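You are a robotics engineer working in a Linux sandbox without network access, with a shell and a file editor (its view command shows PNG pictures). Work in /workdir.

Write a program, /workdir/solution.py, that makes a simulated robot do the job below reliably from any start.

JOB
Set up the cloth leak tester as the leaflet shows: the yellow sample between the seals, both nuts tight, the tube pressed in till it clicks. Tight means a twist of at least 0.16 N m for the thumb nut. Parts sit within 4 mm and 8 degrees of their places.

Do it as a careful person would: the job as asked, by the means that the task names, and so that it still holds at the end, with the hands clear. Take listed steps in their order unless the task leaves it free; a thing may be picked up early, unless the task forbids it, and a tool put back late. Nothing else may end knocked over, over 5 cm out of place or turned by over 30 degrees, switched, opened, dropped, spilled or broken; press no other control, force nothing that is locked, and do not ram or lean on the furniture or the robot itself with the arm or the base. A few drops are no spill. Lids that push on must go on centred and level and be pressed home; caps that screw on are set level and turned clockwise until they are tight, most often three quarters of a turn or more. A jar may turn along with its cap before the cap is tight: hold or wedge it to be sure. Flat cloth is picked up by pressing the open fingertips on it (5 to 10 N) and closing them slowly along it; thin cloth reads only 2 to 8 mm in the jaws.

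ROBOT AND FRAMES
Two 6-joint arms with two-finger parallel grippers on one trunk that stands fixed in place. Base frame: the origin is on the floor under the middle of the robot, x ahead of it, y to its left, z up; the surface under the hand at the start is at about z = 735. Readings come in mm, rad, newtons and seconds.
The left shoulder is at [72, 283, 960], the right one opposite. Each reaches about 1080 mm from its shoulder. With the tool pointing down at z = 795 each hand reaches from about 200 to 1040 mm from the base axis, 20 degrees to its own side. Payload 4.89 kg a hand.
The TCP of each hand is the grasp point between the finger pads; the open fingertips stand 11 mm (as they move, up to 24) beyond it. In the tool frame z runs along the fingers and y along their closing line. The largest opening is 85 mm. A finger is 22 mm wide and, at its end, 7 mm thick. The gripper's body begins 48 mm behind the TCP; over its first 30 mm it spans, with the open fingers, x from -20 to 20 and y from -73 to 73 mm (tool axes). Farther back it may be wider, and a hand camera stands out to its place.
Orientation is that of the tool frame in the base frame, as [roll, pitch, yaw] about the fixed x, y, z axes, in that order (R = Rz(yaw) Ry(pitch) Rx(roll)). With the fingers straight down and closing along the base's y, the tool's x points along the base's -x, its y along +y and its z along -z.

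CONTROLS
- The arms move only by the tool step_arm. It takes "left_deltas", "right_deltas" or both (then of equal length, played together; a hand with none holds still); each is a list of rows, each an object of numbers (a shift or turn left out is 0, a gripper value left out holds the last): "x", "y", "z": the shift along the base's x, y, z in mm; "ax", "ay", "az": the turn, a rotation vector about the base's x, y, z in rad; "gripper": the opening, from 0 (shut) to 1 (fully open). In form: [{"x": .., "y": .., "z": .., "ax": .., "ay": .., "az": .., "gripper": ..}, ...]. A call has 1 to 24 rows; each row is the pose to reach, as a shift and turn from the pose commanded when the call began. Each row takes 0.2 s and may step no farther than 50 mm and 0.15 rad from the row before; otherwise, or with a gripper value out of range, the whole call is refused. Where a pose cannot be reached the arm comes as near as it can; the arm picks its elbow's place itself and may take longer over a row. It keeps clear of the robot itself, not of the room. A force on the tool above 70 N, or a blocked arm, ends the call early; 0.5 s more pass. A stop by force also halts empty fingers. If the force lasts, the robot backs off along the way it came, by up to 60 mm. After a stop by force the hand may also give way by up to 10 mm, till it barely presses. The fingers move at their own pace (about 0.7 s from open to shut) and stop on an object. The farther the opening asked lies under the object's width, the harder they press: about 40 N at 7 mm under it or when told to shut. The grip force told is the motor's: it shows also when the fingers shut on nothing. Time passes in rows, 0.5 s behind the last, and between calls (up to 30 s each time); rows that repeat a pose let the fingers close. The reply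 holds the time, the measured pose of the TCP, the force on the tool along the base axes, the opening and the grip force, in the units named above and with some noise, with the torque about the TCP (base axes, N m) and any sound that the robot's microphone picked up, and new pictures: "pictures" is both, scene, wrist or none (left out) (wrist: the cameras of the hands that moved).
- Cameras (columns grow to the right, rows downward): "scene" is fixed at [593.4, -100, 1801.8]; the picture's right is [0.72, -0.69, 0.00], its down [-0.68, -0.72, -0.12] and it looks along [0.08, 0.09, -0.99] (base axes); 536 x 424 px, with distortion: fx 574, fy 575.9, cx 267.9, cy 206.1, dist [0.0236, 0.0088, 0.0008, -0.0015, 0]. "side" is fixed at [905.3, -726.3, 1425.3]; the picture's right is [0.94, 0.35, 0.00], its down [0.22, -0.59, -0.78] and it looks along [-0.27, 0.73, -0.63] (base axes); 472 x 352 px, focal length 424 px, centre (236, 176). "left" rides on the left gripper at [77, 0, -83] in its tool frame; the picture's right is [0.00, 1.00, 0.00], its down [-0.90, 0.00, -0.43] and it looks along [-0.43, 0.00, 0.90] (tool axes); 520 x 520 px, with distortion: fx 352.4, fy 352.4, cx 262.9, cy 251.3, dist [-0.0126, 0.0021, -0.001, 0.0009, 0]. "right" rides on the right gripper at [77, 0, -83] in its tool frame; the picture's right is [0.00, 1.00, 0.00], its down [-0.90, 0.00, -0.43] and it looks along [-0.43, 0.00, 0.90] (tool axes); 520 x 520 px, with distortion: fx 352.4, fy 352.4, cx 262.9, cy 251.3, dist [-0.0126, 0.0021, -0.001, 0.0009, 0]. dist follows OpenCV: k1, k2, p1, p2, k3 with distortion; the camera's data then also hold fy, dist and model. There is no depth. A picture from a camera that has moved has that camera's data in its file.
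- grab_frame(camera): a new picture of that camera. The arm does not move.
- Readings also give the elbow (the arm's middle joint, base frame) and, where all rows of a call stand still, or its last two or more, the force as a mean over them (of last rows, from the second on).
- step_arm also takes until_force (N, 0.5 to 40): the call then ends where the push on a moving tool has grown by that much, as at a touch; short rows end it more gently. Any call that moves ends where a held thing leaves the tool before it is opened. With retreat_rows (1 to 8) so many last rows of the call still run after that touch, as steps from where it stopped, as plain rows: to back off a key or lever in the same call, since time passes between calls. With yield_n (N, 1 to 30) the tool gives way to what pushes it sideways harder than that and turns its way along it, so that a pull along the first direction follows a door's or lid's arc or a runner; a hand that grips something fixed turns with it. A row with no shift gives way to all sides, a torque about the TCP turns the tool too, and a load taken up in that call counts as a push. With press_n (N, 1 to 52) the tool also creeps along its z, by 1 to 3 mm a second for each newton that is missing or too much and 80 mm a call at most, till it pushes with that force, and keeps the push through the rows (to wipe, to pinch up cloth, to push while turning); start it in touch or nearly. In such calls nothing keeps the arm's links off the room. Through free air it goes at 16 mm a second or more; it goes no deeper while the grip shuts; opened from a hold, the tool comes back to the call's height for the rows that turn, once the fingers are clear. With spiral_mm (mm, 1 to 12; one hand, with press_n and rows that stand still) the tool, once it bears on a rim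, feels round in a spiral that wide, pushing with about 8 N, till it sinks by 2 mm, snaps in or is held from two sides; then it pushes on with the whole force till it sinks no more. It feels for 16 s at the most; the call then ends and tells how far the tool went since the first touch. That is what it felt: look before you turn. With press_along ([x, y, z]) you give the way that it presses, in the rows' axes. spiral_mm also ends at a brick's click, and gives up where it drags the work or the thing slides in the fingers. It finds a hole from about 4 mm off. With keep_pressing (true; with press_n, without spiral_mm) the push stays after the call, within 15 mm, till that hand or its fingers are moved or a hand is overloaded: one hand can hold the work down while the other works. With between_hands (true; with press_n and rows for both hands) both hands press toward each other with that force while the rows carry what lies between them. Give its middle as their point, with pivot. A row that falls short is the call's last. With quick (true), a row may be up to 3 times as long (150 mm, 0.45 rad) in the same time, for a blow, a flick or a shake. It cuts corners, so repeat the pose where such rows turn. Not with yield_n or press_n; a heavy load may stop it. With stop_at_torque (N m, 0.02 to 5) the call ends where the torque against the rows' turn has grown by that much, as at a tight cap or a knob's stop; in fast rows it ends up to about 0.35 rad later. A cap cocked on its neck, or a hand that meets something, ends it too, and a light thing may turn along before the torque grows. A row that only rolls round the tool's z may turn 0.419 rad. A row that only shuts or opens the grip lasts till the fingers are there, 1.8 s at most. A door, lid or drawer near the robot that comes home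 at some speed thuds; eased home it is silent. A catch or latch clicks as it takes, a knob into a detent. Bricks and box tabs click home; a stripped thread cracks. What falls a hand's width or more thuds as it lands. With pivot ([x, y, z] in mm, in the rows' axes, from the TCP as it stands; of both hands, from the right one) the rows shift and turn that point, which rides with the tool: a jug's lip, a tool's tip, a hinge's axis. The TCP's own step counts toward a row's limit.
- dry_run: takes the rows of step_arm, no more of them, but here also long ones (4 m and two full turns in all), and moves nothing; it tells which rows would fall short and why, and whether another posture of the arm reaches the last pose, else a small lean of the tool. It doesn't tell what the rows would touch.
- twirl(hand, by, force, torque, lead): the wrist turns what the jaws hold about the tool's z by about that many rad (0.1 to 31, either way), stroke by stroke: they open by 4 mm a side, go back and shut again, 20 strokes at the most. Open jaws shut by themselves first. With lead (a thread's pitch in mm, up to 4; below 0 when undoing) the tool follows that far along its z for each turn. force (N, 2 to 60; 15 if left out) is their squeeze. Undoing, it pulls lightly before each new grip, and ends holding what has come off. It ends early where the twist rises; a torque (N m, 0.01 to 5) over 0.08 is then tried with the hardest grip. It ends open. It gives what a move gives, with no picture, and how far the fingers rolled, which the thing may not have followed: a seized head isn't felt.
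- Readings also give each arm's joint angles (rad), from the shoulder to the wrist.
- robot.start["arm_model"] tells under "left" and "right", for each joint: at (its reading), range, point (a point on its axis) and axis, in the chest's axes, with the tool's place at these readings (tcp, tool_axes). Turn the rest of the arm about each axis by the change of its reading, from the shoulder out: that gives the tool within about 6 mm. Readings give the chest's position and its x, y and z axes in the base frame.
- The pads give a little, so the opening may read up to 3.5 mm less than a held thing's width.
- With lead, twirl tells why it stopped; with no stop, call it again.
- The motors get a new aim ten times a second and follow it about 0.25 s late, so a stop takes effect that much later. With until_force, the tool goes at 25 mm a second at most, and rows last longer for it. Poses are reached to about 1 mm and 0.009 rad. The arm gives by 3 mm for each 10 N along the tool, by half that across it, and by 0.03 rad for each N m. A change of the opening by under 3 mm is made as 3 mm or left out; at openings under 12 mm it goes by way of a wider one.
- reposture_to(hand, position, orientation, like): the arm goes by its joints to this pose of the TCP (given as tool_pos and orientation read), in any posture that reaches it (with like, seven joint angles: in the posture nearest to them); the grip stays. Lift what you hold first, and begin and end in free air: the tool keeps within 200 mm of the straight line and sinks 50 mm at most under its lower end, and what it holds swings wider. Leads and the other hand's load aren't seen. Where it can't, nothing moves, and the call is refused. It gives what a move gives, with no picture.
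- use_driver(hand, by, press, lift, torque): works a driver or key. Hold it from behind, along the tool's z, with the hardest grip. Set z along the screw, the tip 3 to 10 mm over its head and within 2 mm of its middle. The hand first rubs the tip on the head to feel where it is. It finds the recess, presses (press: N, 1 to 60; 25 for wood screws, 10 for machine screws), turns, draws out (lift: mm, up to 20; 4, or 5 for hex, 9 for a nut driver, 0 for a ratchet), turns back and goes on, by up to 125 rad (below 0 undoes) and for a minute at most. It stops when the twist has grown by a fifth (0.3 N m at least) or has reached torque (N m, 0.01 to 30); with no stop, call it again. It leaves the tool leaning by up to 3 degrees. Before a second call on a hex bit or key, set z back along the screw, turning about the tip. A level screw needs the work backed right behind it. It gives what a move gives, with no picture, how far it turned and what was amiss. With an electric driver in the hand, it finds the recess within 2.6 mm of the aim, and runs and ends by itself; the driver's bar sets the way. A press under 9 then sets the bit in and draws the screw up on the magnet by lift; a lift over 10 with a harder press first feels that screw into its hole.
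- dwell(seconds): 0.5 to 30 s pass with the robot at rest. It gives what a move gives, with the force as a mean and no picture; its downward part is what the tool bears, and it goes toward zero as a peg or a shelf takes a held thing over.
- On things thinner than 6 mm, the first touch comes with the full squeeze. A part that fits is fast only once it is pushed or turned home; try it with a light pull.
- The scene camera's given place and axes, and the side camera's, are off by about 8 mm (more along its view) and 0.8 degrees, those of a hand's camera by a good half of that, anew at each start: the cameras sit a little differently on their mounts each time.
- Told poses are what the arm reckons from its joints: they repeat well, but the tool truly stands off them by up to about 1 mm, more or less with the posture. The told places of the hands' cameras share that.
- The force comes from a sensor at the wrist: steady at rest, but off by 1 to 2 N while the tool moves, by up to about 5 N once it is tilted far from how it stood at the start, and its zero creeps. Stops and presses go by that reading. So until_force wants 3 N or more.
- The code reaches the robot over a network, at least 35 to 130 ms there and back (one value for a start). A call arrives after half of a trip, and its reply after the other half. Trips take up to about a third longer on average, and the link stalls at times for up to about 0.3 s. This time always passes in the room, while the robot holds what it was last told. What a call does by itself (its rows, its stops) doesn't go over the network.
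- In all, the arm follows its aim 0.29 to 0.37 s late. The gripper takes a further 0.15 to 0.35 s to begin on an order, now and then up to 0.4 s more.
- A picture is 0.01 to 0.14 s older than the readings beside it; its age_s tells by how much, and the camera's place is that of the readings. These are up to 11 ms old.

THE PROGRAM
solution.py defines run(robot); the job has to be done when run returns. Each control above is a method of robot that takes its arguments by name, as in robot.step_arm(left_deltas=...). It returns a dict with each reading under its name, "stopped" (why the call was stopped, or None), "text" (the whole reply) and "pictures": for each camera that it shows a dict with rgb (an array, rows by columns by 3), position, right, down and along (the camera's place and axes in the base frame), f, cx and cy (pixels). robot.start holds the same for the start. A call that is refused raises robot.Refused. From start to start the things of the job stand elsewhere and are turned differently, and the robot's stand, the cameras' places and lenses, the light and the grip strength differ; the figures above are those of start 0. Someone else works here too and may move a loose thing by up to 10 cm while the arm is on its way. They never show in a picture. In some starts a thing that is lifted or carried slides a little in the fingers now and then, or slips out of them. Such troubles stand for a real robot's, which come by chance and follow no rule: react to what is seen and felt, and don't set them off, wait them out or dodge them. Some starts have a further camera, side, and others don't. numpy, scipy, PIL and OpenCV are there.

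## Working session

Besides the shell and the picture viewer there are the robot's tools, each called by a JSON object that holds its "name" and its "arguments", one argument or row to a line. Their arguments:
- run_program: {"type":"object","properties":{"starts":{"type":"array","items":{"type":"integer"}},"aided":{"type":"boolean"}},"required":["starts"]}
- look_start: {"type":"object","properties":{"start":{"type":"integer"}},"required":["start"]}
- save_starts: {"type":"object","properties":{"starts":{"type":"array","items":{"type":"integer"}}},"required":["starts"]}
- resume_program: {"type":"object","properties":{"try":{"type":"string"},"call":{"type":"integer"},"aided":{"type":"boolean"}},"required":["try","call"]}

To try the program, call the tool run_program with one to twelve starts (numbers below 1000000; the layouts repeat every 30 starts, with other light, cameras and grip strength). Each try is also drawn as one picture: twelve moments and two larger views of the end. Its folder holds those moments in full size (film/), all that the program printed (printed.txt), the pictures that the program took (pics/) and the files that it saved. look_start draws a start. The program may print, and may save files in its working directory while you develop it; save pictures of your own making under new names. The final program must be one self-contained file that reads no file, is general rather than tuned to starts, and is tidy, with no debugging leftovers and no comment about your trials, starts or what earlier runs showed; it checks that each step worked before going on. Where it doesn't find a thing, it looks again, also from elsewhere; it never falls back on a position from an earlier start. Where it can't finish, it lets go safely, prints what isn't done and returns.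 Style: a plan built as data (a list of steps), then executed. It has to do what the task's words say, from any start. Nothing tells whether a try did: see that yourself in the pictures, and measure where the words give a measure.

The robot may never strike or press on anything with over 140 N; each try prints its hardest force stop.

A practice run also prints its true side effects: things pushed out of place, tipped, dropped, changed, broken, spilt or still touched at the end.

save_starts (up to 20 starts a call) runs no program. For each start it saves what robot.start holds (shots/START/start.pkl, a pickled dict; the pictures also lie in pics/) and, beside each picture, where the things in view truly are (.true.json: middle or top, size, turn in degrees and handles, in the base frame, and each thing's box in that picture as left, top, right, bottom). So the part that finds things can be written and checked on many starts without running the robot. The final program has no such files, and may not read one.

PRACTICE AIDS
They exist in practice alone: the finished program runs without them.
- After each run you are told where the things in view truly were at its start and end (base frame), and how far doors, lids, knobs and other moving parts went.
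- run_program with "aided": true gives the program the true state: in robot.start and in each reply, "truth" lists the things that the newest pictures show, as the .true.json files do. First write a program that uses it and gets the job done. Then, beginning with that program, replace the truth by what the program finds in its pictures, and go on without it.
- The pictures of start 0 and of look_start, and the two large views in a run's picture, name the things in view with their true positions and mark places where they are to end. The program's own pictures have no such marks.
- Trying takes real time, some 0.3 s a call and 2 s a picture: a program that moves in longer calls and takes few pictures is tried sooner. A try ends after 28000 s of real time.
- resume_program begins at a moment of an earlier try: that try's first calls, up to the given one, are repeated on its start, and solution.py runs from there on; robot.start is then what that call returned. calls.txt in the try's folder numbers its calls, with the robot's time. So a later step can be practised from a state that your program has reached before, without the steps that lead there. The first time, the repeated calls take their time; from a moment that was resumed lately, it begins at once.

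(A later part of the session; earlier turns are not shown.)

```bash
cd /workdir && cat src/30_body.py src/40_vision.py
```

```text
# -------------------------------------------------------------------------------- the robot's body

FULL_OPENING = 85
DOWN = frame(rotation=np.diag([-1, 1, -1]))
CAMERA = frame((77, 0, -83), np.array([[0, 1, 0], [-0.9024, 0, -0.431], [-0.431, 0, 0.9024]]).T)
PADS = Shape(
    [block(11, 3.3, -26, 11, y=side * 45.9) for side in (-1, 1)],
    [line(np.multiply(a, (1, side, 1)), np.multiply(b, (1, side, 1))) for side in (-1, 1) for a, b in (
        ((11, 42.6, 11), (11, 49.2, 11)), ((11, 42.6, 11), (-11, 42.6, 11)), ((11, 42.6, 11), (11, 42.6, -26)),
        ((11, 49.2, 11), (11, 49.2, -26)), ((-11, 42.6, 11), (-11, 42.6, -26)), ((11, 42.6, -26), (-11, 42.6, -26)))],
    (), ("any", np.array([(12, 46, 0), (12, -46, 0)])))


def fingertip(opening):
    """How far the fingertips stand beyond the TCP: the fingers swing forward as they shut."""
    return 11 + 0.95 * (np.sqrt(57.15 ** 2 - (opening / 2 - 4.9) ** 2) - 43)


@lru_cache(maxsize=None)
def finger_shape(opening):
    """The fingers as the hand camera sees them, drawn a little large."""
    inner, tip = opening / 2, fingertip(opening)
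    layers = [(12, -0.5, 9, 37, -1.5), (10, 4, 17, 30, 6), (14, 4, 32, 60, 24), (21, -4, 45, 100, 42)]
    return Shape([block(half, (outside - inside) / 2, tip - back, tip - front, y=side * (inner + (inside + outside) / 2))
                  for half, inside, outside, back, front in layers for side in (-1, 1)])


@lru_cache(maxsize=None)
def hand_balls(opening):
    """Balls (x, y, z, radius) in the tool frame that stand for the fingers, the gripper and its camera."""
    inner, tip = opening / 2, fingertip(opening)
    finger = [(x, inner + y, tip - back, 0) for x in (-11, -4, 4, 11) for y in (0, 7) for back in (0, 8)]
    finger += [(x, inner, tip - back, 0) for x in (-11, 0, 11) for back in (16, 26, 36)]
    finger += [(x, inner + y, tip - back, r) for x in (-5, 5)
               for y, back, r in ((7, 17, 6), (10, 27, 8), (17, 38, 10), (22, 52, 11))]
    finger += [(x, y, z, r) for x in (-10, 10) for y, z, r in
               ((inner + 3, tip - 52, 9), (inner / 2 + 9, -52, 9), (24, -62, 12), (42, -66, 12))]
    finger += [(0, 46 + inner / 4, -66, 17)]
    body = [(x, 0, -60, 12) for x in (-10, 0, 10)] + [(0, y, -102, 38) for y in (-12, 12)]
    body += [(0, 0, z, 43) for z in (-130, -165, -200)] + [(0, 0, -245, 60), (50, 0, -105, 16), (82, 0, -94, 30)]
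    return np.array(finger + [(x, -y, z, r) for x, y, z, r in finger] + body, float)


class Linkage:
    """The kinematics of an arm, elbow up. The left arm is the mirror image of the right one."""

    def __init__(self, model, chest):
        points, axes = np.array(model["point"]) + chest, np.array(model["axis"])
        self.mirror = np.diag([1, np.sign(axes[0][2]), 1, 1])
        self.shoulder, self.origin = points[0], points[0] * np.diag(self.mirror)[:3]
        self.upper = norm(np.cross(points[3] - points[0], axes[1]))
        self.fore = norm(np.cross(points[4] - points[3], axes[1]))
        self.aside = abs((points[5] - points[0]) @ axes[1])
        self.wrist = norm(np.cross(points[6] - points[5], axes[6]))
        self.tool = abs((np.array(model["tcp"]) + chest - points[5]) @ axes[6])
        self.low, self.high = np.delete(np.array(model["range"]), 2, 0).T
        self.low = np.maximum(self.low + 0.08, (-2, -FAR, 0.25, -FAR, 0.45, -FAR))
        self.high = np.minimum(self.high - 0.08, (2, FAR, FAR, FAR, PI - 0.45, FAR))

    def joints(self, poses):
        """The joint angles for a stack of tool poses, and whether each is within easy reach."""
        poses = self.mirror @ poses @ self.mirror
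        x, y, z = (poses[:, :3, 3] - self.tool * poses[:, :3, 2] - self.origin).T
        out = np.sqrt(np.maximum(x * x + y * y - self.aside ** 2, 1))
        pan = np.arctan2(y, x) - np.arctan2(self.aside, out)
        hand = (spun(Z, -pan) @ poses @ DOWN)[:, :3, :3]
        pitch, lean = np.arctan2(hand[:, 0, 2], hand[:, 2, 2]), np.arcsin(np.clip(-hand[:, 1, 2], -1, 1))
        roll = np.arctan2(hand[:, 1, 0], hand[:, 1, 1])
        out, z = out - self.wrist * np.cos(pitch), z + self.wrist * np.sin(pitch)
        stretch = (out * out + z * z - self.upper ** 2 - self.fore ** 2) / (2 * self.upper * self.fore)
        elbow = np.arccos(np.clip(stretch, -1, 1))
        lift = np.arctan2(out, z) - np.arctan2(self.fore * np.sin(elbow), self.upper + self.fore * np.cos(elbow))
        joints = np.c_[pan, lift, elbow, lift + elbow - pitch, PI / 2 - lean, -roll]
        return joints, ((joints > self.low) & (joints < self.high)).all(1)

    def forward(self, joints):
        """The tool poses for a stack of joint angles, and balls that stand for the arm's links."""
        pan, lift, elbow, bend, lean, roll = joints.T
        plane = frame(self.origin) @ spun(Z, pan)
        upper = plane @ spun(Y, lift) @ frame(self.upper * Z)
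        fore = upper @ spun(Y, elbow) @ frame(self.fore * Z)
        wrist = fore @ spun(Y, -bend) @ frame(self.aside * Y)
        tool = wrist @ frame(self.wrist * X) @ spun(X, PI / 2 - lean) @ spun(Z, -roll) @ DOWN @ frame(self.tool * Z)
        links = [(upper, [(0, -137, -back, 62) for back in (0, 100, 200, 300)] + [(0, 0, 0, 68)]),
                 (fore, [(0, 0, -back, 45) for back in (70, 140, 210, 280)] + [(0, -12, 0, 52)]),
                 (wrist, [(0, -65, 0, 45), (-12, 0, 0, 52), (45, 0, 0, 45)])]
        centres = np.concatenate([carry(self.mirror @ link, np.array(balls)[:, :3]) for link, balls in links], 1)
        return self.mirror @ tool @ self.mirror, centres, np.array([b[3] for _, balls in links for b in balls])


# ------------------------------------------------------------------------------------------ vision

MAYBE = 0.3     # agreement with the pictures from which on a guess is worth a closer look
SURE = 0.5      # from which on a thing counts as found
GOOD = 0.66     # and from which on no better guess is looked for

# Colours against the grey of the board: ranges of log(red / green), log(green / blue), log(brightness).
COLOURS = {
    "red": ((0.55, 3), (-0.3, 0.55), (-1.2, 1.5)),
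    "orange": ((0.35, 3), (0.45, 5), (-1.3, 1.5)),
    "yellow": ((-0.1, 0.35), (0.5, 5), (-0.4, 1.5)),
    "brass": ((-0.15, 0.4), (0.3, 5), (-1.2, 1.5)),
    "blue": ((-2, -0.2), (-0.8, -0.05), (-1.3, 0.7)),
    "glass": ((-0.5, -0.03), (-0.3, 0.09), (-0.1, 1.2)),
    "white": ((-0.12, 0.12), (-0.12, 0.18), (0.03, 2)),
    "metal": ((-0.12, 0.12), (-0.15, 0.12), (-0.3, 2)),
    "black": ((-0.35, 0.25), (-0.35, 0.3), (-5, -0.3)),
    "any": ((-9, 9), (-9, 9), (-9, 9)),
    "grey": ((-0.08, 0.08), (-0.08, 0.08), (-0.4, 0.4)),
}


def sample(image, pixels):
    """The image at a 2-D array of pixel places; zero outside of it."""
    return cv2.remap(image, np.asarray(pixels, np.float32), None, cv2.INTER_LINEAR)


def doubled(directions):
    """Directions at twice their angle, so that opposite ones come out the same."""
    x, y = directions.T
    return np.c_[x * x - y * y, 2 * x * y]


class View:
    """One picture, freed of its distortion. `mount` is the camera's offset from its told place."""

    def __init__(self, picture, board=None, mount=np.eye(4), tool=None, fingers=None):
        axes = np.array([picture["right"], picture["down"], picture["along"]], float).T
        self.told = frame(picture["position"], turn(turn_of(axes))) if tool is None else tool @ CAMERA
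        self.picture, self.board, self.mount, self.fingers = picture, board, mount, fingers
        self.lens = np.array([[picture["f"], 0, picture["cx"]],
                              [0, picture.get("fy", picture["f"]), picture["cy"]], [0, 0, 1]], float)
        rgb = np.asarray(picture["rgb"], np.float32)
        self.size = np.array(rgb.shape[1::-1])
        bent = cv2.initUndistortRectifyMap(self.lens, np.array(picture.get("dist", [0] * 5), float), None,
                                           self.lens, tuple(map(int, self.size)), cv2.CV_32FC1)
        self.image = cv2.GaussianBlur(cv2.remap(rgb, *bent, cv2.INTER_CUBIC, borderMode=cv2.BORDER_REPLICATE),
                                      (0, 0), 0.7)
        self.painted = {}

    @property
    def pose(self):
        return self.told @ self.mount

    @property
    def eye(self):
        return self.pose[:3, 3]

    @property
    def matrix(self):
        return self.lens @ inverse(self.pose)[:3]

    def project(self, points):
        matrix = self.matrix
        rays = points @ matrix[:, :3].T + matrix[:, 3]
        return rays[..., :2] / np.maximum(rays[..., 2:], 1e-3)

    def shows(self, points, others=()):
        pixels = self.project(points)
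        seen = ((pixels > 4) & (pixels < self.size - 5)).all(-1)
        for thing in [*others, self.fingers]:
            if thing is not None and seen.any():
                seen[seen] = ~thing.hides(points[seen], self.eye)
        return seen

    def outline(self, thing):
        """Points on the thing's outline, their pixels, and the directions across the outline there."""
        rows = thing.shape.outline(carry(inverse(thing.pose), [self.eye])[0])
        points = carry(thing.pose, rows[:, :3])
        pixels = self.project(points)
        along = unit(self.project(points + 0.1 * rows[:, 3:] @ thing.pose[:3, :3].T) - pixels)
        return points, pixels, np.c_[-along[:, 1], along[:, 0]]

    def edges(self, thing, others, reach):
        """Pairs the thing's outline with the nearest clear edges within `reach` pixels.

        Gives the points, the directions across, how far off the edges lie, and how clear they are.
        """
        points, pixels, across = self.outline(thing)
        seen = self.shows(points, others)
        points, pixels, across = points[seen], pixels[seen], across[seen]
        if not len(points):
            return points, across, np.zeros(0), np.zeros(0)
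        steps = np.arange(-reach - 1, reach + 1.1, 0.5)
        track = pixels[:, None] + steps[:, None] * across[:, None]
        along = (across[:, ::-1] * (1, -1))[:, None]
        profile = sum(sample(self.image, track + side * along) for side in (-1.2, 0, 1.2)) / 3
        slope = norm(profile[:, 2:] - profile[:, :-2])
        before, here, after, steps = slope[:, :-2], slope[:, 1:-1], slope[:, 2:], steps[2:-2]
        clear = np.where((here > before) & (here >= after), here ** 2 / (here ** 2 + 7 ** 2), 0)
        best = np.arange(len(points)), (clear * np.exp(-1.2 * (steps / reach) ** 2)).argmax(1)
        bow = np.minimum(before[best] - 2 * here[best] + after[best], -1e-6)
        off = steps[best[1]] + np.clip(0.25 * (before[best] - after[best]) / bow, -0.5, 0.5)
        return points, across, off, clear[best]

    @cached_property
    def free(self):
        """1 where the picture is not covered by the fingers."""
        coarse = self.size // 4
        pixels = grid(np.arange(coarse[1]), np.arange(coarse[0]))[:, ::-1] * 4 + 1.5
        rays = np.c_[pixels, np.ones(len(pixels))] @ inverse(self.lens).T
        free = self.shows(carry(self.pose, 400 * rays)).reshape(coarse[::-1]).astype(np.float32)
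        return cv2.resize(cv2.erode(free, np.ones((3, 3))), tuple(map(int, self.size)))

    @cached_property
    def grain(self):
        """For each pixel the direction of the edge there (as a doubled angle), and whether it is free."""
        dx, dy = (cv2.Sobel(self.image, -1, *order, scale=1 / 8) for order in ((1, 0), (0, 1)))
        xx, xy, yy = (dx * dx).sum(2), (dx * dy).sum(2), (dy * dy).sum(2)
        grain = cv2.GaussianBlur(np.dstack([xx - yy, 2 * xy]) / (xx + yy + 6 ** 2)[..., None], (0, 0), 0.8)
        return np.dstack([grain * self.free[..., None], self.free])

    @cached_property
    def tones(self):
        """The picture's colours against the board's grey, or against its own middle tone."""
        logs = np.log(np.maximum(self.image, 0) + 6)
        tones = np.dstack([logs[..., 0] - logs[..., 1], logs[..., 1] - logs[..., 2], logs.mean(2)])
        found = tones[::8, ::8].reshape(-1, 3)
        found = found[found[:, :2].sum(1) < np.percentile(found[:, :2].sum(1), 50)]
        if self.board is not None:
            points = carry(self.board, grid(np.arange(-405, 410, 10), np.arange(-150, 155, 10), [0]))
            points = points[self.shows(points)]
            if len(points) > 60:
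                found = sample(tones, self.project(points)[None])[0]
        return tones - np.median(found, 0)

    def colour(self, name):
        """For each pixel how well it has that colour, from 0 to 1."""
        if name not in self.painted:
            low, high = np.array(COLOURS[name], np.float32).T
            inside = np.minimum(self.tones - low, high - self.tones) / np.float32([0.08, 0.08, 0.2])
            least = 0.4 if name == "glass" else 0       # glass takes on the colour of what is behind it
            self.painted[name] = np.clip(inside.min(2) + 0.5, least, 1) * self.free
        return self.painted[name]

    def paint(self, thing):
        """The points on the thing that face the camera and should have its telling colour."""
        points = carry(thing.pose, thing.shape.paint[1])
        return points[~thing.hides(points, self.eye)]


def best_of(guesses):
    return max((guess for guess in guesses if guess), key=lambda guess: guess.match, default=None)


def nudged(thing, step):
    """The thing's pose after a shift and a turn about its middle."""
    return frame(thing.middle + step[:3], turn(step[3:])) @ shifted(thing.pose, -thing.middle)


def fit(thing, views, doubt, others=(), axes=np.eye(3), reaches=(5, 4, 3, 2.5, 2, 2)):
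    """The thing at the pose that best suits the pictures.

    `doubt` is how far its present pose may be off: three shifts and three turns, along `axes`.
    """
    basis = np.kron(np.eye(2), axes)
    trust = basis @ np.diag(1 / np.square(doubt)) @ basis.T
    thing, gone = thing.at(thing.pose), np.zeros(6)
    for reach in reaches:
        normal, rest = trust.copy(), -trust @ gone
        for view in views:
            points, across, off, clear = view.edges(thing, others, reach)
            pull = np.stack([((view.project(points + 0.1 * axis) - view.project(points)) * across).sum(1) / 0.1
                             for axis in (X, Y, Z)], 1)
            rows = np.c_[pull, np.cross(points - thing.middle, pull)]
            weight = clear / (1 + (off / (0.3 * reach)) ** 2) ** 2
            normal += rows.T @ (rows * weight[:, None])
            rest += rows.T @ (off * weight)
        step = np.linalg.solve(normal, rest)
        thing.pose, gone = nudged(thing, step), gone + step
    thing.match = agreement(thing, views, others)
    return thing


def agreement(thing, views, others=()):
    """How well the thing at its pose agrees with the pictures, by outline and colour, from 0 to 1."""
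    hits, tints = [np.zeros(8)], [np.full(2, 0.5)]
    for view in views:
        points, across, off, clear = view.edges(thing, others, 2)
        if len(points):
            grain = sample(view.grain, (view.project(points) + off[:, None] * across)[None])[0]
            aligned = np.where(grain[:, 2] < 0.5, 1, (unit(grain[:, :2]) * doubled(across)).sum(1))
            hits.append(np.minimum(1.5 * clear, 1) * np.exp(-(off / 1.5) ** 2) * np.clip(2 * aligned - 0.7, 0, 1))
        points = view.paint(thing)
        pixels = view.project(points[view.shows(points, others)])
        if len(pixels):
            free = sample(view.free, pixels[None])[0] > 0.9
            tints.append(sample(view.colour(thing.shape.paint[0]), pixels[None])[0][free])
    return np.concatenate(hits).mean() * min(1, 0.4 + 1.2 * np.concatenate(tints).mean())


def scan(thing, views, shifts):
    """How much the pictures speak for the thing at each of the shifts from its pose."""
    def spread(view, points, moves):
        """For each move a row with the pixel columns of the moved points, and one with their pixel rows."""
        fixed, moved = np.float32(view.matrix @ np.c_[points, np.ones(len(points))].T), np.float32(view.matrix[:, :3] @ moves.T)
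        x, y, depth = fixed[:, None] + moved[..., None]
        depth = np.maximum(depth, 1)
        return x / depth, y / depth, cv2.INTER_LINEAR

    if len(shifts) > 20000:
        return np.concatenate([scan(thing, views, half) for half in np.array_split(shifts, 2)])
    middle = thing.middle + shifts.mean(0)
    views = [view for view in views if (np.abs(view.project(middle) - view.size / 2) < view.size * 0.7).all()]
    edge, tint, count, area = np.zeros((4, len(shifts)))
    for view in views:
        points = view.paint(thing)
        if len(points):
            pixels = spread(view, points[::1 + len(points) // 16], shifts)
            tint += cv2.remap(view.colour(thing.shape.paint[0]), *pixels).mean(1)
            area += cv2.remap(view.free, *pixels).mean(1)
    tint /= area + 0.05
    likely = tint > 0.15
    for view in views if likely.any() else ():
        points, _, across = view.outline(thing)
        few = slice(None, None, 1 + len(points) // 90)
        grain = cv2.remap(view.grain, *spread(view, points[few], shifts[likely]))
        weights = np.c_[doubled(across[few]), np.zeros(grain.shape[1])]
        edge[likely] += grain.reshape(len(grain), -1) @ np.float32(weights.ravel() / len(weights))
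        count[likely] += grain[..., 2].mean(1)
    return edge / (count + 0.25) * np.minimum(1, 0.3 + 1.2 * tint)


def seek(thing, views, shifts, doubt, others=(), axes=np.eye(3), turns=((0, 0, 0),), reaches=(4, 3, 2.5, 2, 2)):
    """The thing fitted to the pictures, starting from the best of these shifts and turns along `axes`."""
    shifts = shifts @ axes.T
    starts = [thing.at(nudged(thing, np.r_[0, 0, 0, axes @ step])) for step in turns]
    scores = np.array([scan(start, views, shifts) for start in starts])
    which, shift = np.unravel_index(scores.argmax(), scores.shape)
    return fit(thing.at(shifted(starts[which].pose, shifts[shift])), views, doubt, others, axes, reaches)


def calibrate(base, views, mount, others):
    """Finds how the hand camera sits, and with it the base's pose, from views of the base and of the pads.

    Each view is first matched by itself. Sets `mount` and gives the base.
    """
    blurred = {**views[0].picture, "rgb": np.mean([view.picture["rgb"] for view in views], 0)}
    hand = View(blurred, mount=mount, tool=np.eye(4))
    pads = seek(Thing("pads", PADS, np.eye(4)), [hand], grid(span(13, 0.5), span(13, 0.5), span(12, 3)),
                (2, 2, 4, 0.01, 0.01, 0.01), axes=CAMERA[:3, :3])
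    shifts = grid(span(20, 1), span(20, 1), span(8, 8))
    alone = [seek(base, [view], shifts, (5, 5, 8, 0.02, 0.02, 0.03), others) for view in views]
    sightings = []
    for view, thing in [(hand, pads)] + list(zip(views, alone)):
        points, across, off, clear = view.edges(thing, () if view is hand else others, 2)
        if thing.match > SURE:
            sightings.append((view, carry(inverse(thing.pose), points), view.project(points) + off[:, None] * across,
                              across * clear[:, None]))
    if len(sightings) < 5:
        raise Trouble("the base does not show well enough to calibrate the camera")
    heading = np.arctan2(base.pose[1, 0], base.pose[0, 0])

    def misfit(values):
        mount[:] = frame(values[:3], turn(values[3:6] / 400))
        pose = frame(base.pose[:3, 3] + values[6:9], turn((heading + values[9] / 400) * Z))
        errors = [((view.project(points if view is hand else carry(pose, points)) - pixels) * across).sum(1)
                  for view, points, pixels, across in sightings]
        return np.r_[np.concatenate(errors), values[:6] / 5], pose

    errors, pose = misfit(least_squares(lambda values: misfit(values)[0], np.zeros(10), loss="soft_l1", f_scale=0.5).x)
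    if np.median(np.abs(errors)) > 0.6:
        raise Trouble("the views of the base do not agree")
    return base.at(pose)


def find_board(views, height):
    """The rough pose of the work board, from the colours on it in pictures that may be partly covered."""
    pitch = 6
    xs, ys = np.arange(-300, 1700, pitch), np.arange(-1400, 1000, pitch)
    floor = grid(xs, ys, [height + 12]).reshape(len(xs), len(ys), 3)
    marks = {"grey": [(0, 0, *BOARD_HALF)], "blue": [(0, 20, 85, 55)], "yellow": [(-330, 105, 20, 20)],
             "red": [(-245, 105, 22, 22), (-160, 105, 22, 22)]}
    maps = {name: np.max([sample(view.colour(name), view.project(floor)) for view in views], 0) for name in marks}
    window = span(80 * pitch, pitch)
    best = (-FAR, None)
    for yaw in np.radians(np.arange(-180, 180, 2.5)):
        local = grid(window, window) @ turn(yaw * Z)[:2, :2]
        score = 0
        for name, boxes in marks.items():
            inside, around = (np.any([(np.abs(local - box[:2]) < np.add(box[2:], margin)).all(1) for box in boxes], 0)
                              for margin in (0, 30))
            around &= ~inside
            kernel = (inside / inside.sum() - 0.7 * around / around.sum()).reshape(len(window), -1)
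            weight = 1 if name in ("grey", "blue") else 0.5
            score = score + weight * cv2.matchTemplate(maps[name], kernel.astype(np.float32), cv2.TM_CCORR)
        i, j = np.unravel_index(score.argmax(), score.shape)
        if score[i, j] > best[0]:
            best = score[i, j], frame((xs[i + 80], ys[j + 80], height), turn(yaw * Z))
    return best[1]
```

```bash
cd /workdir && cat src/50_world.py src/60_arm.py
```

```text
# ------------------------------------------------------------------------- what is where, as known

# How far a pose may be off before it is fitted: three shifts and three turns.
RESTING = (4, 4, 0.6, 0.006, 0.006, 0.1)
LEANING = (5, 5, 5, 0.25, 0.25, 0.25)
SEATED = (1.5, 1.5, 1, 0.004, 0.004, 0.01)
STANDING = (1, 1, 0.5, 0.0005, 0.0005, 0.003)
GRIPPED = (1, 0.3, 0.4, 0.004, 0.015, 0.004)
SLID = (2, 0.3, 2, 0.004, 0.05, 0.02)
TILTS = grid(span(0.6, 0.2), span(0.6, 0.2), [0])


class World:
    """The furniture and the last seen poses of the base and the parts."""

    def __init__(self):
        self.board = np.eye(4)
        self.things = {}
        self.lost = {}      # where the parts that have gone astray were last known to be
        self.sounds = []

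    @property
    def base(self):
        return self.things["base"]

    def lose(self, thing):
        self.things.pop(thing.name, None)
        self.lost[thing.name] = thing.middle

    def others(self, name=None):
        return [thing for thing in self.things.values() if thing.name != name]

    def obstacles(self, name=None):
        fixtures = [Thing("furniture", FURNITURE, self.board), Thing("holders", HOLDERS, self.board),
                    Thing("leaflet", LEAFLET, self.board @ LEAFLET_ON_BOARD), Thing("trunk", TRUNK, np.eye(4))]
        return fixtures + self.others(name)

    def spot(self, x, y, z=0):
        return carry(self.board, [(x, y, z)])[0]

    def ground(self, points, name=None):
        """The height of the table, the board or the plate that lies under each of the points."""
        heights = np.full(len(points), self.board[2, 3] - BOARD_THICK)
        for thing in self.obstacles(name)[:1] + [thing for thing in self.others(name) if not thing.shape.round]:
            _, _, z, half_x, half_y, half_z = thing.shape.solids[0, :6]
            over = (np.abs(carry(inverse(thing.pose), points)[:, :2]) < (half_x, half_y)).all(1)
            heights[over] = np.maximum(heights[over], thing.pose[2, 3] + z + half_z)
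        return heights

    def room(self, points, name=None):
        """How much bare board there is round each of the points, as seen from above."""
        local = carry(inverse(self.board), points) * (1, 1, 0) + 12 * Z
        to_edge = (BOARD_HALF + 25 - np.abs(local[..., :2])).min(-1)
        return np.min([to_edge] + [thing.distance(carry(self.board, local)) for thing in self.obstacles(name)[1:]], 0)

    def is_possible(self, thing):
        """Whether the thing would be over the table and clear of all else that is known."""
        furniture, _, *obstacles = self.obstacles(thing.name)
        points = np.vstack([carry(thing.pose, thing.shape.hull), thing.middle])
        under = np.r_[thing.middle[:2], self.board[2, 3] - 3 * BOARD_THICK]
        return furniture.distance(under[None])[0] < -5 and all(
            other.distance(points).min() > -3.5 and norm(other.middle - thing.middle) > 4 for other in obstacles)

    def exposure(self, thing, views):
        """The largest share of the thing that a view shows against the table, and not against its own colour."""
        furniture, _, leaflet = self.obstacles()[:3]
        masks = [leaflet] + [other for other in self.others(thing.name) if other.shape.paint[0] == thing.shape.paint[0]]
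        shares = [0]
        for view in views:
            points = view.paint(thing)
            if len(points):
                beyond = points + 400 * unit(points - view.eye)
                shares.append((view.shows(beyond, masks) & furniture.hides(beyond, view.eye)).mean())
        return max(shares)

    def refine(self, thing, views):
        """The thing fitted as it rests; or leaning on something, where that suits the pictures better."""
        others = self.others(thing.name)
        resting = seek(thing, views, grid(span(7, 0.7), span(7, 0.7), [0]), RESTING, others)
        guesses = [fit(resting, views, LEANING, others, reaches=(8, 6, 5, 4, 3, 2.5, 2, 2))]
        if max(resting.match, guesses[0].match) < GOOD:
            guesses.append(seek(thing, views, grid(span(9, 1.5), span(9, 1.5), span(10, 2)), LEANING, others, turns=TILTS))
        leaning = best_of(guesses)
        return leaning if leaning.match > resting.match + 0.07 else resting

    def rests(self, shape, tilts, turns):
        """Poses in which the shape rests at these tilts, with its middle over the origin."""
        for tilt, share in product(tilts, np.arange(turns) / turns):
            level = tilt in (0, PI)
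            if share == 0 or not (level and shape.round):
                yaw = share * (PI if level or shape.reversible else 2 * PI)
                yield shape.grounded(self.board @ spun(Z, yaw) @ spun(Y, tilt))

    def search(self, name, shape, views, around=None, radius=0, any_way=False, shun=(), tile=60):
        """Looks for a thing all over the table, or round a point. Gives the best guess, if there is one."""
        middle = self.spot(0, 0) if around is None else around
        pitch = np.clip(1.5 * min(norm(view.eye - middle) / view.lens[0, 0] for view in views), 1, 2.2)
        tiles = carry(self.board, grid(span(600, tile), 50 + span(270, tile), [0]))
        tiles = [spot + grid(*[np.arange(-tile / 2, tile / 2, pitch)] * 2, [0]) for spot in tiles]
        if around is not None:
            tiles = [places[norm(places[:, :2] - around[:2]) < radius] for places in tiles]
        tiles = [np.c_[places[:, :2], self.ground(places, name)] for places in tiles if len(places)]
        guesses = []
        rests = self.rests(shape, (0,) + shape.fallen, 24) if any_way else self.rests(shape, [0], 1)
        for rest, lift, places in product(rests, (0, RAIL_HEIGHT) if shape.flat else (0,), tiles):
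            thing = Thing(name, shape, shifted(rest, places[0] + lift * Z))
            score = scan(thing, views, places - places[0])
            guesses.append((score.max(), thing.at(shifted(thing.pose, places[score.argmax()] - places[0]))))
        chosen = []
        for score, thing in sorted(guesses, key=lambda guess: -guess[0])[:200]:
            rivals = sum(norm(other.middle - thing.middle) < 25 for other in chosen)
            if (score > 0.12 and len(chosen) < 8 and rivals < 3 and all(norm(thing.middle - place) > 25 for place in shun)
                    and self.is_possible(thing) and self.exposure(thing, views) > 0.3):
                chosen.append(thing)
        chosen = list(filter(self.is_possible, (self.refine(thing, views) for thing in chosen)))
        for thing in chosen:
            thing.match *= min(1, self.exposure(thing, views) / 0.6)
        return best_of(chosen)

    def find(self, name, shape, views, around=None, radius=0, shun=()):
        """The best guess at the thing, upright or fallen, if there is one worth the name."""
        thing = self.search(name, shape, views, around, radius, shun=shun)
        if thing and thing.match < 0.8:
            thing = best_of([thing, self.search(name, shape, views, thing.middle, 45, True, shun)])
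        if not thing or thing.match < SURE + 0.08 and (thing.match < MAYBE or shape is not TUBE):
            thing = best_of([thing, self.search(name, shape, views, around, radius, True, shun)])
        return thing if thing and thing.match > MAYBE else None

    def free_rests(self, thing, rest):
        """Poses in which the thing can be put down, resting so, on bare board in front of the tester."""
        spots = carry(self.board, grid(span(360, 30), np.arange(-120, 91, 30), [0]))
        room = self.room(spots, thing.name) - norm(thing.shape.half)
        spots = spots[np.argsort(norm(spots - self.spot(0, -80)) - 12 * np.minimum(room, 45))[:3]]
        turned = spun(Z, np.radians(np.arange(0, 360, 30))) @ rest
        return np.concatenate([shifted(turned, spot) for spot in spots])

# ------------------------------------------------------------------------------------------ motion

TUCKED = np.array([0, -0.5, 1.9, 1.4, PI / 2, 0])
PARKED = np.array([-1.75, -0.1, 0.95, 0.85, PI / 2, 0])
HEADROOM = 165      # the empty hand stays this high over the board, clear even of what was moved unseen
LOW_CARRY = 50      # a part is carried this low where the way is clear, so that it cannot fall far


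def pointing(yaw, tilt=0):
    """Fingers down and leaning by `tilt` toward the heading `yaw`, with the camera behind them."""
    return spun(Z, yaw) @ spun(Y, -tilt) @ DOWN


def apart(a, b):
    """The distance and the angle between two poses."""
    return norm(a[..., :3, 3] - b[..., :3, 3]), norm(turn_of(a[..., :3, :3] @ np.swapaxes(b[..., :3, :3], -1, -2)))


def blend(start, end, shares):
    shares = np.asarray(shares)[:, None]
    rotation = turn(shares * turn_of(end[:3, :3] @ start[:3, :3].T)) @ start[:3, :3]
    return frame(start[:3, 3] + shares * (end[:3, 3] - start[:3, 3]), rotation)


def eased(length):
    """Shares of a way of so many full rows, with gentle first and last rows."""
    speeds = np.ones(int(np.ceil(length)) + 2)
    speeds[[0, -2, -1]] = 0.5, 0.5, 0.2
    speeds = np.r_[speeds, [0.15]]
    return np.cumsum(speeds) / speeds.sum()


def through(poses, pace):
    """Rows that lead from the first pose through the others, by at most `pace` mm a row."""
    legs = []
    for start, end in zip(poses, poses[1:]):
        distance, angle = apart(start, end)
        count = max(int(np.ceil(max(distance / pace, angle / 0.05) - 0.05)), 1)
        legs.append(blend(start, end, np.arange(1, count + 1) / count))
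    return np.concatenate(legs)


class Arm:
    """One arm with its gripper and camera. Every move starts from the pose that was last measured."""

    def __init__(self, robot, side, world):
        self.robot, self.side, self.world = robot, side, world
        self.reply = robot.start
        self.linkage = Linkage(robot.start["arm_model"][side], np.array(robot.start["chest position"]))
        self.mount = np.eye(4)
        self.load = None        # the thing in the fingers, with its pose in the tool frame
        self.is_calibrated, self.is_fit = False, True
        _, (centres,), radii = self.linkage.forward(PARKED[None])
        balls = [*zip(centres, radii + 30), (self.linkage.shoulder, 130)]
        self.neighbour = Thing("parked arm", Shape([barrel(r, z - r, z + r, x=x, y=-y) for (x, y, z), r in balls]), np.eye(4))

    def read(self, name):
        return np.array(self.reply[f"{self.side}_{name}"], float)

    @property
    def pose(self):
        return frame(self.read("tool_pos"), Rotation.from_euler("xyz", self.read("orientation")).as_matrix())

    @property
    def joints(self):
        return np.delete(self.read("joint angles"), 2)

    @property
    def opening(self):
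        return int(np.clip(np.round(self.read("width")), 0, FULL_OPENING))

    @property
    def held(self):
        return self.load.at(self.pose @ self.load.pose)

    @property
    def is_gripping(self):
        return self.read("grasp_force") > 2

    def command(self, control, **arguments):
        try:
            self.reply = getattr(self.robot, control)(**arguments)
        except self.robot.Refused as refusal:
            raise Trouble(f"{control} was refused: {refusal}") from refusal
        self.world.sounds += [line for line in self.reply["text"].splitlines() if line.startswith("heard")]
        if self.load and (not self.is_gripping or "left the tool" in (self.reply["stopped"] or "")):
            dropped, self.load = self.held, None
            self.world.lose(dropped)
            raise Trouble(f"the {dropped.name} slipped out of the fingers")
        return self.reply

    def rows(self, poses, opening=None):
        here, rows = self.pose, []
        for pose in poses:
            change = np.r_[pose[:3, 3] - here[:3, 3], turn_of(pose[:3, :3] @ here[:3, :3].T)]
            rows.append(dict(zip(("x", "y", "z", "ax", "ay", "az"), map(float, change))))
            if opening is not None:
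                rows[-1]["gripper"] = float(np.clip(opening / FULL_OPENING, 0, 1))
        return {f"{self.side}_deltas": rows}

    def play(self, poses, opening=None, **options):
        """Runs through the poses. Tells why it stopped early, if it did."""
        for part in np.array_split(poses, -(-len(poses) // 24)):
            if self.command("step_arm", **self.rows(part, opening), **options)["stopped"]:
                return self.reply["stopped"]
            if "press_n" not in options and apart(self.pose, part[-1])[0] > 9:
                return "the arm fell short"
        return None

    def glide(self, pose, pace=25, opening=None, **options):
        """Goes straight to the pose, by at most `pace` mm a row. Tells why it stopped early, if it did."""
        distance, angle = apart(self.pose, pose)
        return self.play(blend(self.pose, pose, eased(max(distance / pace, angle / 0.1))), opening, **options)

    def rest(self, opening=None, rows=3, **options):
        """Stands still, so that the arm settles and the fingers get to their opening."""
        return self.play([self.pose] * rows, opening, **options)

    def rise(self, height):
        """Goes straight up by that much, or as far as the arm reaches."""
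        poses = shifted(self.pose, np.outer(np.linspace(0, height, 13), Z))
        return self.glide(poses[max(np.append(self.linkage.joints(poses)[1], False).argmin() - 1, 0)], 10)

    def look(self):
        self.rest(rows=1, pictures="wrist")
        fingers = Thing("fingers", finger_shape(self.opening), self.pose)
        return View(self.reply["pictures"][self.side], self.world.board, self.mount, self.pose, fingers)

    def gaps(self, joints, opening, obstacles, load=None, reach=30):
        """For each row of joint angles, the gaps from the balls of arm, hand and load to the obstacles."""
        tools, centres, radii = self.linkage.forward(joints)
        balls = hand_balls(int(opening))
        if load is not None:
            hull = carry(load.pose, load.shape.hull)
            balls = np.vstack([balls, np.c_[hull, np.zeros(len(hull))]])
        centres, radii = np.concatenate([centres, carry(tools, balls[:, :3])], 1), np.r_[radii, balls[:, 3]]
        gaps = np.full(centres.shape[:2], float(reach))
        radii = np.broadcast_to(radii, gaps.shape)
        for thing in [*obstacles, self.neighbour]:
            near = thing.is_near(centres, radii + reach)
            gaps[near] = np.minimum(gaps[near], thing.distance(centres[near]) - radii[near])
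        return gaps, radii[0]

    def rate(self, lanes, openings, obstacles):
        """What it costs to lead the hand along each lane of poses; infinite where that cannot be done."""
        joints, within = self.linkage.joints(lanes.reshape(-1, 4, 4))
        joints, costs = joints.reshape(len(lanes), -1, 6), np.full(len(lanes), np.inf)
        able = within.reshape(len(lanes), -1).all(1) & (np.ptp(joints, axis=1).max(1) < 1)
        if able.any():
            joints = joints[able]
            strain = np.maximum(0.6 - joints[..., 2].min(1), 0) + np.maximum(np.abs(joints[:, 0, 5]) - 2.6, 0) / 2
            strain += 0.9 * angle_between(lanes[able, 0, :3, 2], -Z) ** 3
            costs[able] = strain + 0.03 * np.abs(joints[:, -1] - self.joints).max(1)
            for opening, stops in zip(openings, (joints, joints[:, :1])):
                gaps, radii = self.gaps(stops.reshape(-1, 6), opening, obstacles, reach=16)
                gaps = gaps.reshape(len(joints), -1, len(radii)).min(1)
                crowding = np.exp(-np.maximum(gaps, 0) / np.where(radii > 0, 5, 1.5))
                costs[able] += np.where(gaps.min(1) > 0.5, 0.15 * crowding.max(1) + 0.002 * crowding.sum(1), np.inf)
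        return costs

    def climb(self, joints, height, draw_in=0):
        """Joint angles that lead straight up until hand and load are that high, and then toward the shoulder."""
        pose = self.linkage.forward(joints[None])[0][0]
        points = hand_balls(0)[:, :3]
        if self.load:
            points = np.vstack([points, carry(self.load.pose, self.load.shape.hull)])
        inward = unit((self.linkage.shoulder - pose[:3, 3]) * (1, 1, 0))
        ups = np.linspace(0, max(height - carry(pose, points)[:, 2].min(), 0), 7)[1:]
        steps = [joints]
        for up, least in [(up, 0) for up in ups] + [(ups[-1], least) for least in range(50, draw_in, 50)]:
            choices, within = self.linkage.joints(shifted(pose, up * Z + np.outer(np.arange(least, 300, 5), inward)))
            steps += list(choices[within & (np.abs(choices[:, 5] - joints[5]) < 1)][:1])
        return steps

    def route(self, goal, opening):
        """Joint angles, close together, that lead to the goal over whatever is or may be on the table."""
        start, board = self.linkage.joints(self.pose[None])[0][0], self.world.board[2, 3]
        heights = board + np.arange(LOW_CARRY if self.load else HEADROOM, 480, 30)
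        tucks = [TUCKED + end * (1, 0, 0, 0, 0, 1) for end in (start, goal)]
        routes = [[start, goal]] if apart(*self.linkage.forward(np.array([start, goal]))[0])[0] < 60 else []
        if np.abs([start, goal] - PARKED).max(1).min() > 0.1:
            routes += [self.climb(start, height) + self.climb(goal, height)[::-1] for height in heights]
        routes += [self.climb(start, board + 270, draw_in) + tucks + self.climb(goal, board + 270, draw_in)[::-1]
                   for draw_in in (0, 200)]
        obstacles = self.world.obstacles(self.load and self.load.name)
        best = (-FAR, None)
        for route in routes:
            path = np.vstack([np.linspace(a, b, 2 + int(np.abs(a - b).max() / 0.015)) for a, b in zip(route, route[1:])])
            gaps = self.gaps(path, opening, obstacles, self.load)[0].min(1)
            gone = np.r_[0, np.cumsum(np.abs(np.diff(path, axis=0)).max(1))]
            wanted = np.minimum(22, np.minimum(gaps[0] - 2 + 40 * gone, gaps[-1] - 2 + 40 * (gone[-1] - gone)))
            if (gaps - wanted).min() >= 0:
                return path
            if gaps.min() > min(3, gaps[0] - 2, gaps[-1] - 2):
                best = max(best, ((gaps - wanted).min(), path), key=lambda pair: pair[0])
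        if best[1] is None:
            raise NoWay("there is no clear way for the arm")
        return best[1]

    def travel(self, goal, opening=None):
        """Goes through free air to a tool pose or to joint angles."""
        if goal.ndim == 2:
            (goal,), (within,) = self.linkage.joints(goal[None])
            if not within:
                raise NoWay("a pose is out of reach")
        path = self.route(goal, max(self.opening, opening or 0))
        poses = self.linkage.forward(path)[0]
        distances, angles = apart(poses[1:], poses[:-1])
        lengths = np.r_[0, np.cumsum(np.maximum(distances / (20 if self.load else 42), angles / 0.125) + 1e-9)]
        path = np.stack([np.interp(eased(lengths[-1]) * lengths[-1], lengths, joint) for joint in path.T], 1)
        stopped = self.play(self.linkage.forward(path)[0], opening)
        if stopped:
            raise Trouble(f"the arm was stopped on its way: {stopped}")

    def convey(self, goal):
        """Carries the load to a tool pose: as far as it can low and over bare board, and only then up and in."""
        start, end = self.held.middle, self.load.at(goal @ self.load.pose).middle
        low = self.world.board[2, 3] + LOW_CARRY - carry(goal @ self.load.pose, self.load.shape.hull)[:, 2].min()
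        shifts = grid(span(150, 30), span(150, 30), [min(low, 0)])
        corners, risk = [start, end + shifts, end + shifts * (1, 1, 0), end], 0
        for a, b, weight in zip(corners, corners[1:], (1, 2, 2)):
            room = self.world.room(np.linspace(a + 0 * b, b + 0 * a, 20), self.load.name) - self.load.shape.half[1]
            risk = risk + weight * norm(b - a) * (1 + 5 * np.clip(1.3 - room / 35, 0, 1).mean(0))
        gates, within = self.linkage.joints(shifted(goal, shifts))
        within &= self.gaps(gates, self.opening, self.world.obstacles(self.load.name), self.load)[0].min(1) > 22
        best = np.where(within, risk, np.inf).argmin()
        if within[best] and norm(end - start) > 130 and norm(shifts[best]) > 40:
            with suppress(NoWay):
                self.travel(gates[best])
        self.travel(goal)

    def outlook(self, target, distance, wish):
        """Joint angles at which the camera looks at the target, turned as nearly as wished as it can be."""
        tools = pointing(*grid(np.radians(np.arange(0, 360, 10)), np.radians(np.arange(-40, 51, 5))).T)
        tools[:, :3, 3] = target - carry(tools @ CAMERA, [distance * unit(np.array([0, -0.15, 1]))])[:, 0]
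        joints, within = self.linkage.joints(tools)
        costs = apart(tools, wish)[1] + 0.02 * np.abs(joints - self.joints).max(1)
        choices = joints[[i for i in np.argsort(costs) if within[i]][:200]]
        if len(choices):
            choices = choices[self.gaps(choices, FULL_OPENING, self.world.obstacles())[0].min(1) > 25]
        if not len(choices):
            raise NoWay("the camera cannot be brought there")
        return choices[0]
```

```bash
cd /workdir && cat src/65_grasp.py src/70_job.py
```

```text
# ------------------------------------------------------------------------------------------ grasps

LIFT = 32           # takes any part clear of its holder


@dataclass(eq=False)
class Hold:
    """A way to hold a shape: the tool's pose in the shape's frame."""
    tool: np.ndarray
    cost: float


@lru_cache(maxsize=None)
def holds(shape):
    """The holds across a shape's y, best first: upright, deep and on the middle of the pads."""
    low, high = shape.grip[1:]
    pad = grid(np.linspace(-11, 11, 89), [0], fingertip(shape.held_width) - np.linspace(0, 20, 81))
    found = []
    asides = (0, 5, -5, 9, -9) if shape.round else (0, 20, -20, 40, -40)
    for tilt, (rank, tip), aside in product(np.radians(range(-70, 71, 10)), enumerate(shape.tips), asides):
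        points = carry(pointing(0, tilt), pad)
        rise = tip - points[:, 2].min()
        touching = points[(points[:, 2] + rise >= low) & (points[:, 2] + rise <= high)]
        offset = aside - touching[:, 0].mean()
        contact = touching[np.abs(touching[:, 0] + offset) < (0.3 if shape.round else FAR), 2]
        if len(contact) and np.ptp(contact) >= min(0.45 * (high - low), 9):
            cost = shape.lean * abs(tilt) + 0.3 * rank + 0.9 * abs(aside) / max(asides)
            found.append(Hold(shifted(pointing(0, tilt), (offset, 0, rise)), cost))
    if shape.fallen and not shape.reversible:
        overturn = frame((low + high) * Z, turn(PI * Y))
        found += [Hold(overturn @ hold.tool, hold.cost) for hold in found]
    return sorted(found, key=lambda hold: hold.cost)


def alike(shape, pose):
    """The poses in which the shape lies just as it does in this one."""
    count = 24 if shape.round else 2
    poses = pose @ spun(Z, np.arange(count) * 2 * PI / count)
    return np.concatenate([poses, poses @ frame(shape.height * Z, turn(PI * Y))]) if shape.reversible else poses


def squared(thing, board):
    """The thing's pose, spun about its own axis if it is round, so that its y is level."""
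    axis = thing.pose[:3, 2]
    if not thing.shape.round:
        return thing.pose
    side = unit(np.cross(Z, axis)) if abs(axis[2]) < 0.998 else board[:3, 1]
    front = unit(np.cross(side, axis))
    return frame(thing.pose[:3, 3], np.c_[front, np.cross(axis, front), axis])


def lanes(tools, rise, back=0):
    """For each tool pose the way out: straight up by `rise`, then back along the fingers."""
    ups = np.r_[0, np.linspace(6, rise, 1 + int(rise / 14))]
    stops = [shifted(tools, up * Z) for up in ups]
    return np.stack(stops + [stops[-1] @ frame(-share * back * Z) for share in (0.5, 1) if back], -3)


@dataclass(eq=False)
class Way:
    """A way for the hand to get at a thing, or to put it down."""
    pose: np.ndarray        # the thing's pose
    lane: np.ndarray        # tool poses, from the one at the thing outward
    opening: float
    cost: float


def best_way(arm, thing, poses, tool, rise, back=0):
    """The best way to come at the thing, in one of these poses, with the tool at `tool` in its frame."""
    width = thing.shape.grip[0]
    poses = poses[(poses @ tool)[:, 2, 2] < -0.3]
    ways = lanes(poses @ tool, rise, back)
    obstacles = arm.world.obstacles(thing.name)
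    for room, extra in ((14, 0), (7, 0.3)) if len(poses) else ():
        costs = arm.rate(ways, (width + room, thing.shape.held_width), obstacles) + extra
        for i in np.argsort(costs)[:np.count_nonzero(costs < np.inf)][:4]:
            if arm.rate(ways[i:i + 1], [width + room], [thing.at(poses[i])])[0] < np.inf:
                return Way(poses[i], ways[i], width + room, costs[i])
    return None


def plan_grasp(arm, thing, goals, rise):
    """The way to take the thing with which it can best be put in one of the goal poses."""
    poses, best, enough = alike(thing.shape, squared(thing, arm.world.board)), None, np.inf
    for hold in holds(thing.shape):
        least = best.cost if best else np.inf
        if hold.cost > min(enough, least - 0.3):
            break
        take = best_way(arm, thing, poses, hold.tool, LIFT, 60)
        put = take and hold.cost + take.cost < least and best_way(arm, thing, goals, hold.tool, rise)
        if put and hold.cost + take.cost + put.cost < least:
            best = replace(take, cost=hold.cost + take.cost + put.cost)
            enough = min(enough, hold.cost + take.cost + 0.25)
    return best


def plan_rest(arm):
    """The way to put the load down on a free place of the board: upright if it can be, else as it comes."""
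    world, load = arm.world, arm.load
    balls, tool = hand_balls(int(load.shape.held_width)), inverse(load.pose)
    rests = world.rests(load.shape, sorted((0, *(tilt for tilt in load.shape.fallen if tilt > 0.5))), 1)
    for rest, most in [(rest, 8) for rest in rests] + [(load.shape.grounded(DOWN @ load.pose), FAR)]:
        fall = max(1.5 - (carry(rest @ tool, balls[:, :3])[:, 2] - balls[:, 3]).min(), 0)
        way = fall < most and best_way(arm, load, shifted(world.free_rests(load, rest), fall * Z), tool, 40)
        if way:
            return way
    return None


def plan_press(arm, tube, opening=14):
    """The way to set both fingertips on the tube's rim."""
    yaws, tilts = grid(np.radians(np.arange(0, 360, 15)), span(0.5, 0.1)).T
    tips = np.c_[11 * np.sign(tilts), 0 * tilts, np.full(len(tilts), fingertip(opening))]
    rim = carry(tube.pose, [tube.shape.height * Z])[0]
    ways = lanes(shifted(pointing(yaws, tilts) @ frame(-tips), rim), 15)
    costs = arm.rate(ways, [opening], arm.world.obstacles(tube.name)) + 3 * np.abs(tilts)
    return Way(tube.pose, ways[costs.argmin()], opening, costs.min()) if costs.min() < np.inf else None


# ---------------------------------------------------------------------------------------- the plan

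@dataclass(frozen=True)
class Step:
    action: str         # the method of Job that carries it out
    part: str
    shape: Shape
    host: str           # what the part goes onto
    seat: tuple         # where its foot ends up, in the host's frame
    depth: float        # how far it is guided before it gets there
    slack: float = 2.5  # how far above its seat it may be left by this step

    @property
    def rise(self):
        """From how high above its seat the part is brought down."""
        return max(self.depth + 10, 40)


PLAN = [
    Step("put", "cup", CUP, "base", (0, 0, 17), 4.5),
    Step("put", "sleeve 1", SLEEVE, "base", (RODS[0], 0, 15.3), 108),
    Step("put", "sleeve 2", SLEEVE, "base", (RODS[1], 0, 15.3), 108),
    Step("put", "well plate", WELL_PLATE, "base", (0, 0, 70.5), 52.5),
    Step("put", "seal 1", SEAL, "well plate", (0, 0, 8.5), 21),
    Step("put", "hoop", HOOP, "well plate", (0, 0, 14.7), 15),
    Step("put", "seal 2", SEAL, "well plate", (0, 0, 23.7), 6),
    Step("put", "clamp plate", CLAMP_PLATE, "base", (0, 0, 100.5), 22.5),
    Step("put", "nut 1", NUT, "base", (RODS[0], 0, 108.5), 14.5, slack=11),
    Step("tighten", "nut 1", NUT, "base", (RODS[0], 0, 108.5), 14.5),
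    Step("put", "nut 2", NUT, "base", (RODS[1], 0, 108.5), 14.5, slack=11),
    Step("tighten", "nut 2", NUT, "base", (RODS[1], 0, 108.5), 14.5),
    Step("tighten", "nut 1", NUT, "base", (RODS[0], 0, 108.5), 14.5),
    Step("put", "tube", TUBE, "clamp plate", (0, 0, 8.5), 15.5, slack=5),
    Step("press", "tube", TUBE, "clamp plate", (0, 0, 8.5), 15.5),
    Step("put", "funnel", FUNNEL, "tube", (0, 0, 129), 21, slack=3.5),
]
PUTS = {step.part: step for step in PLAN if step.action == "put"}
```

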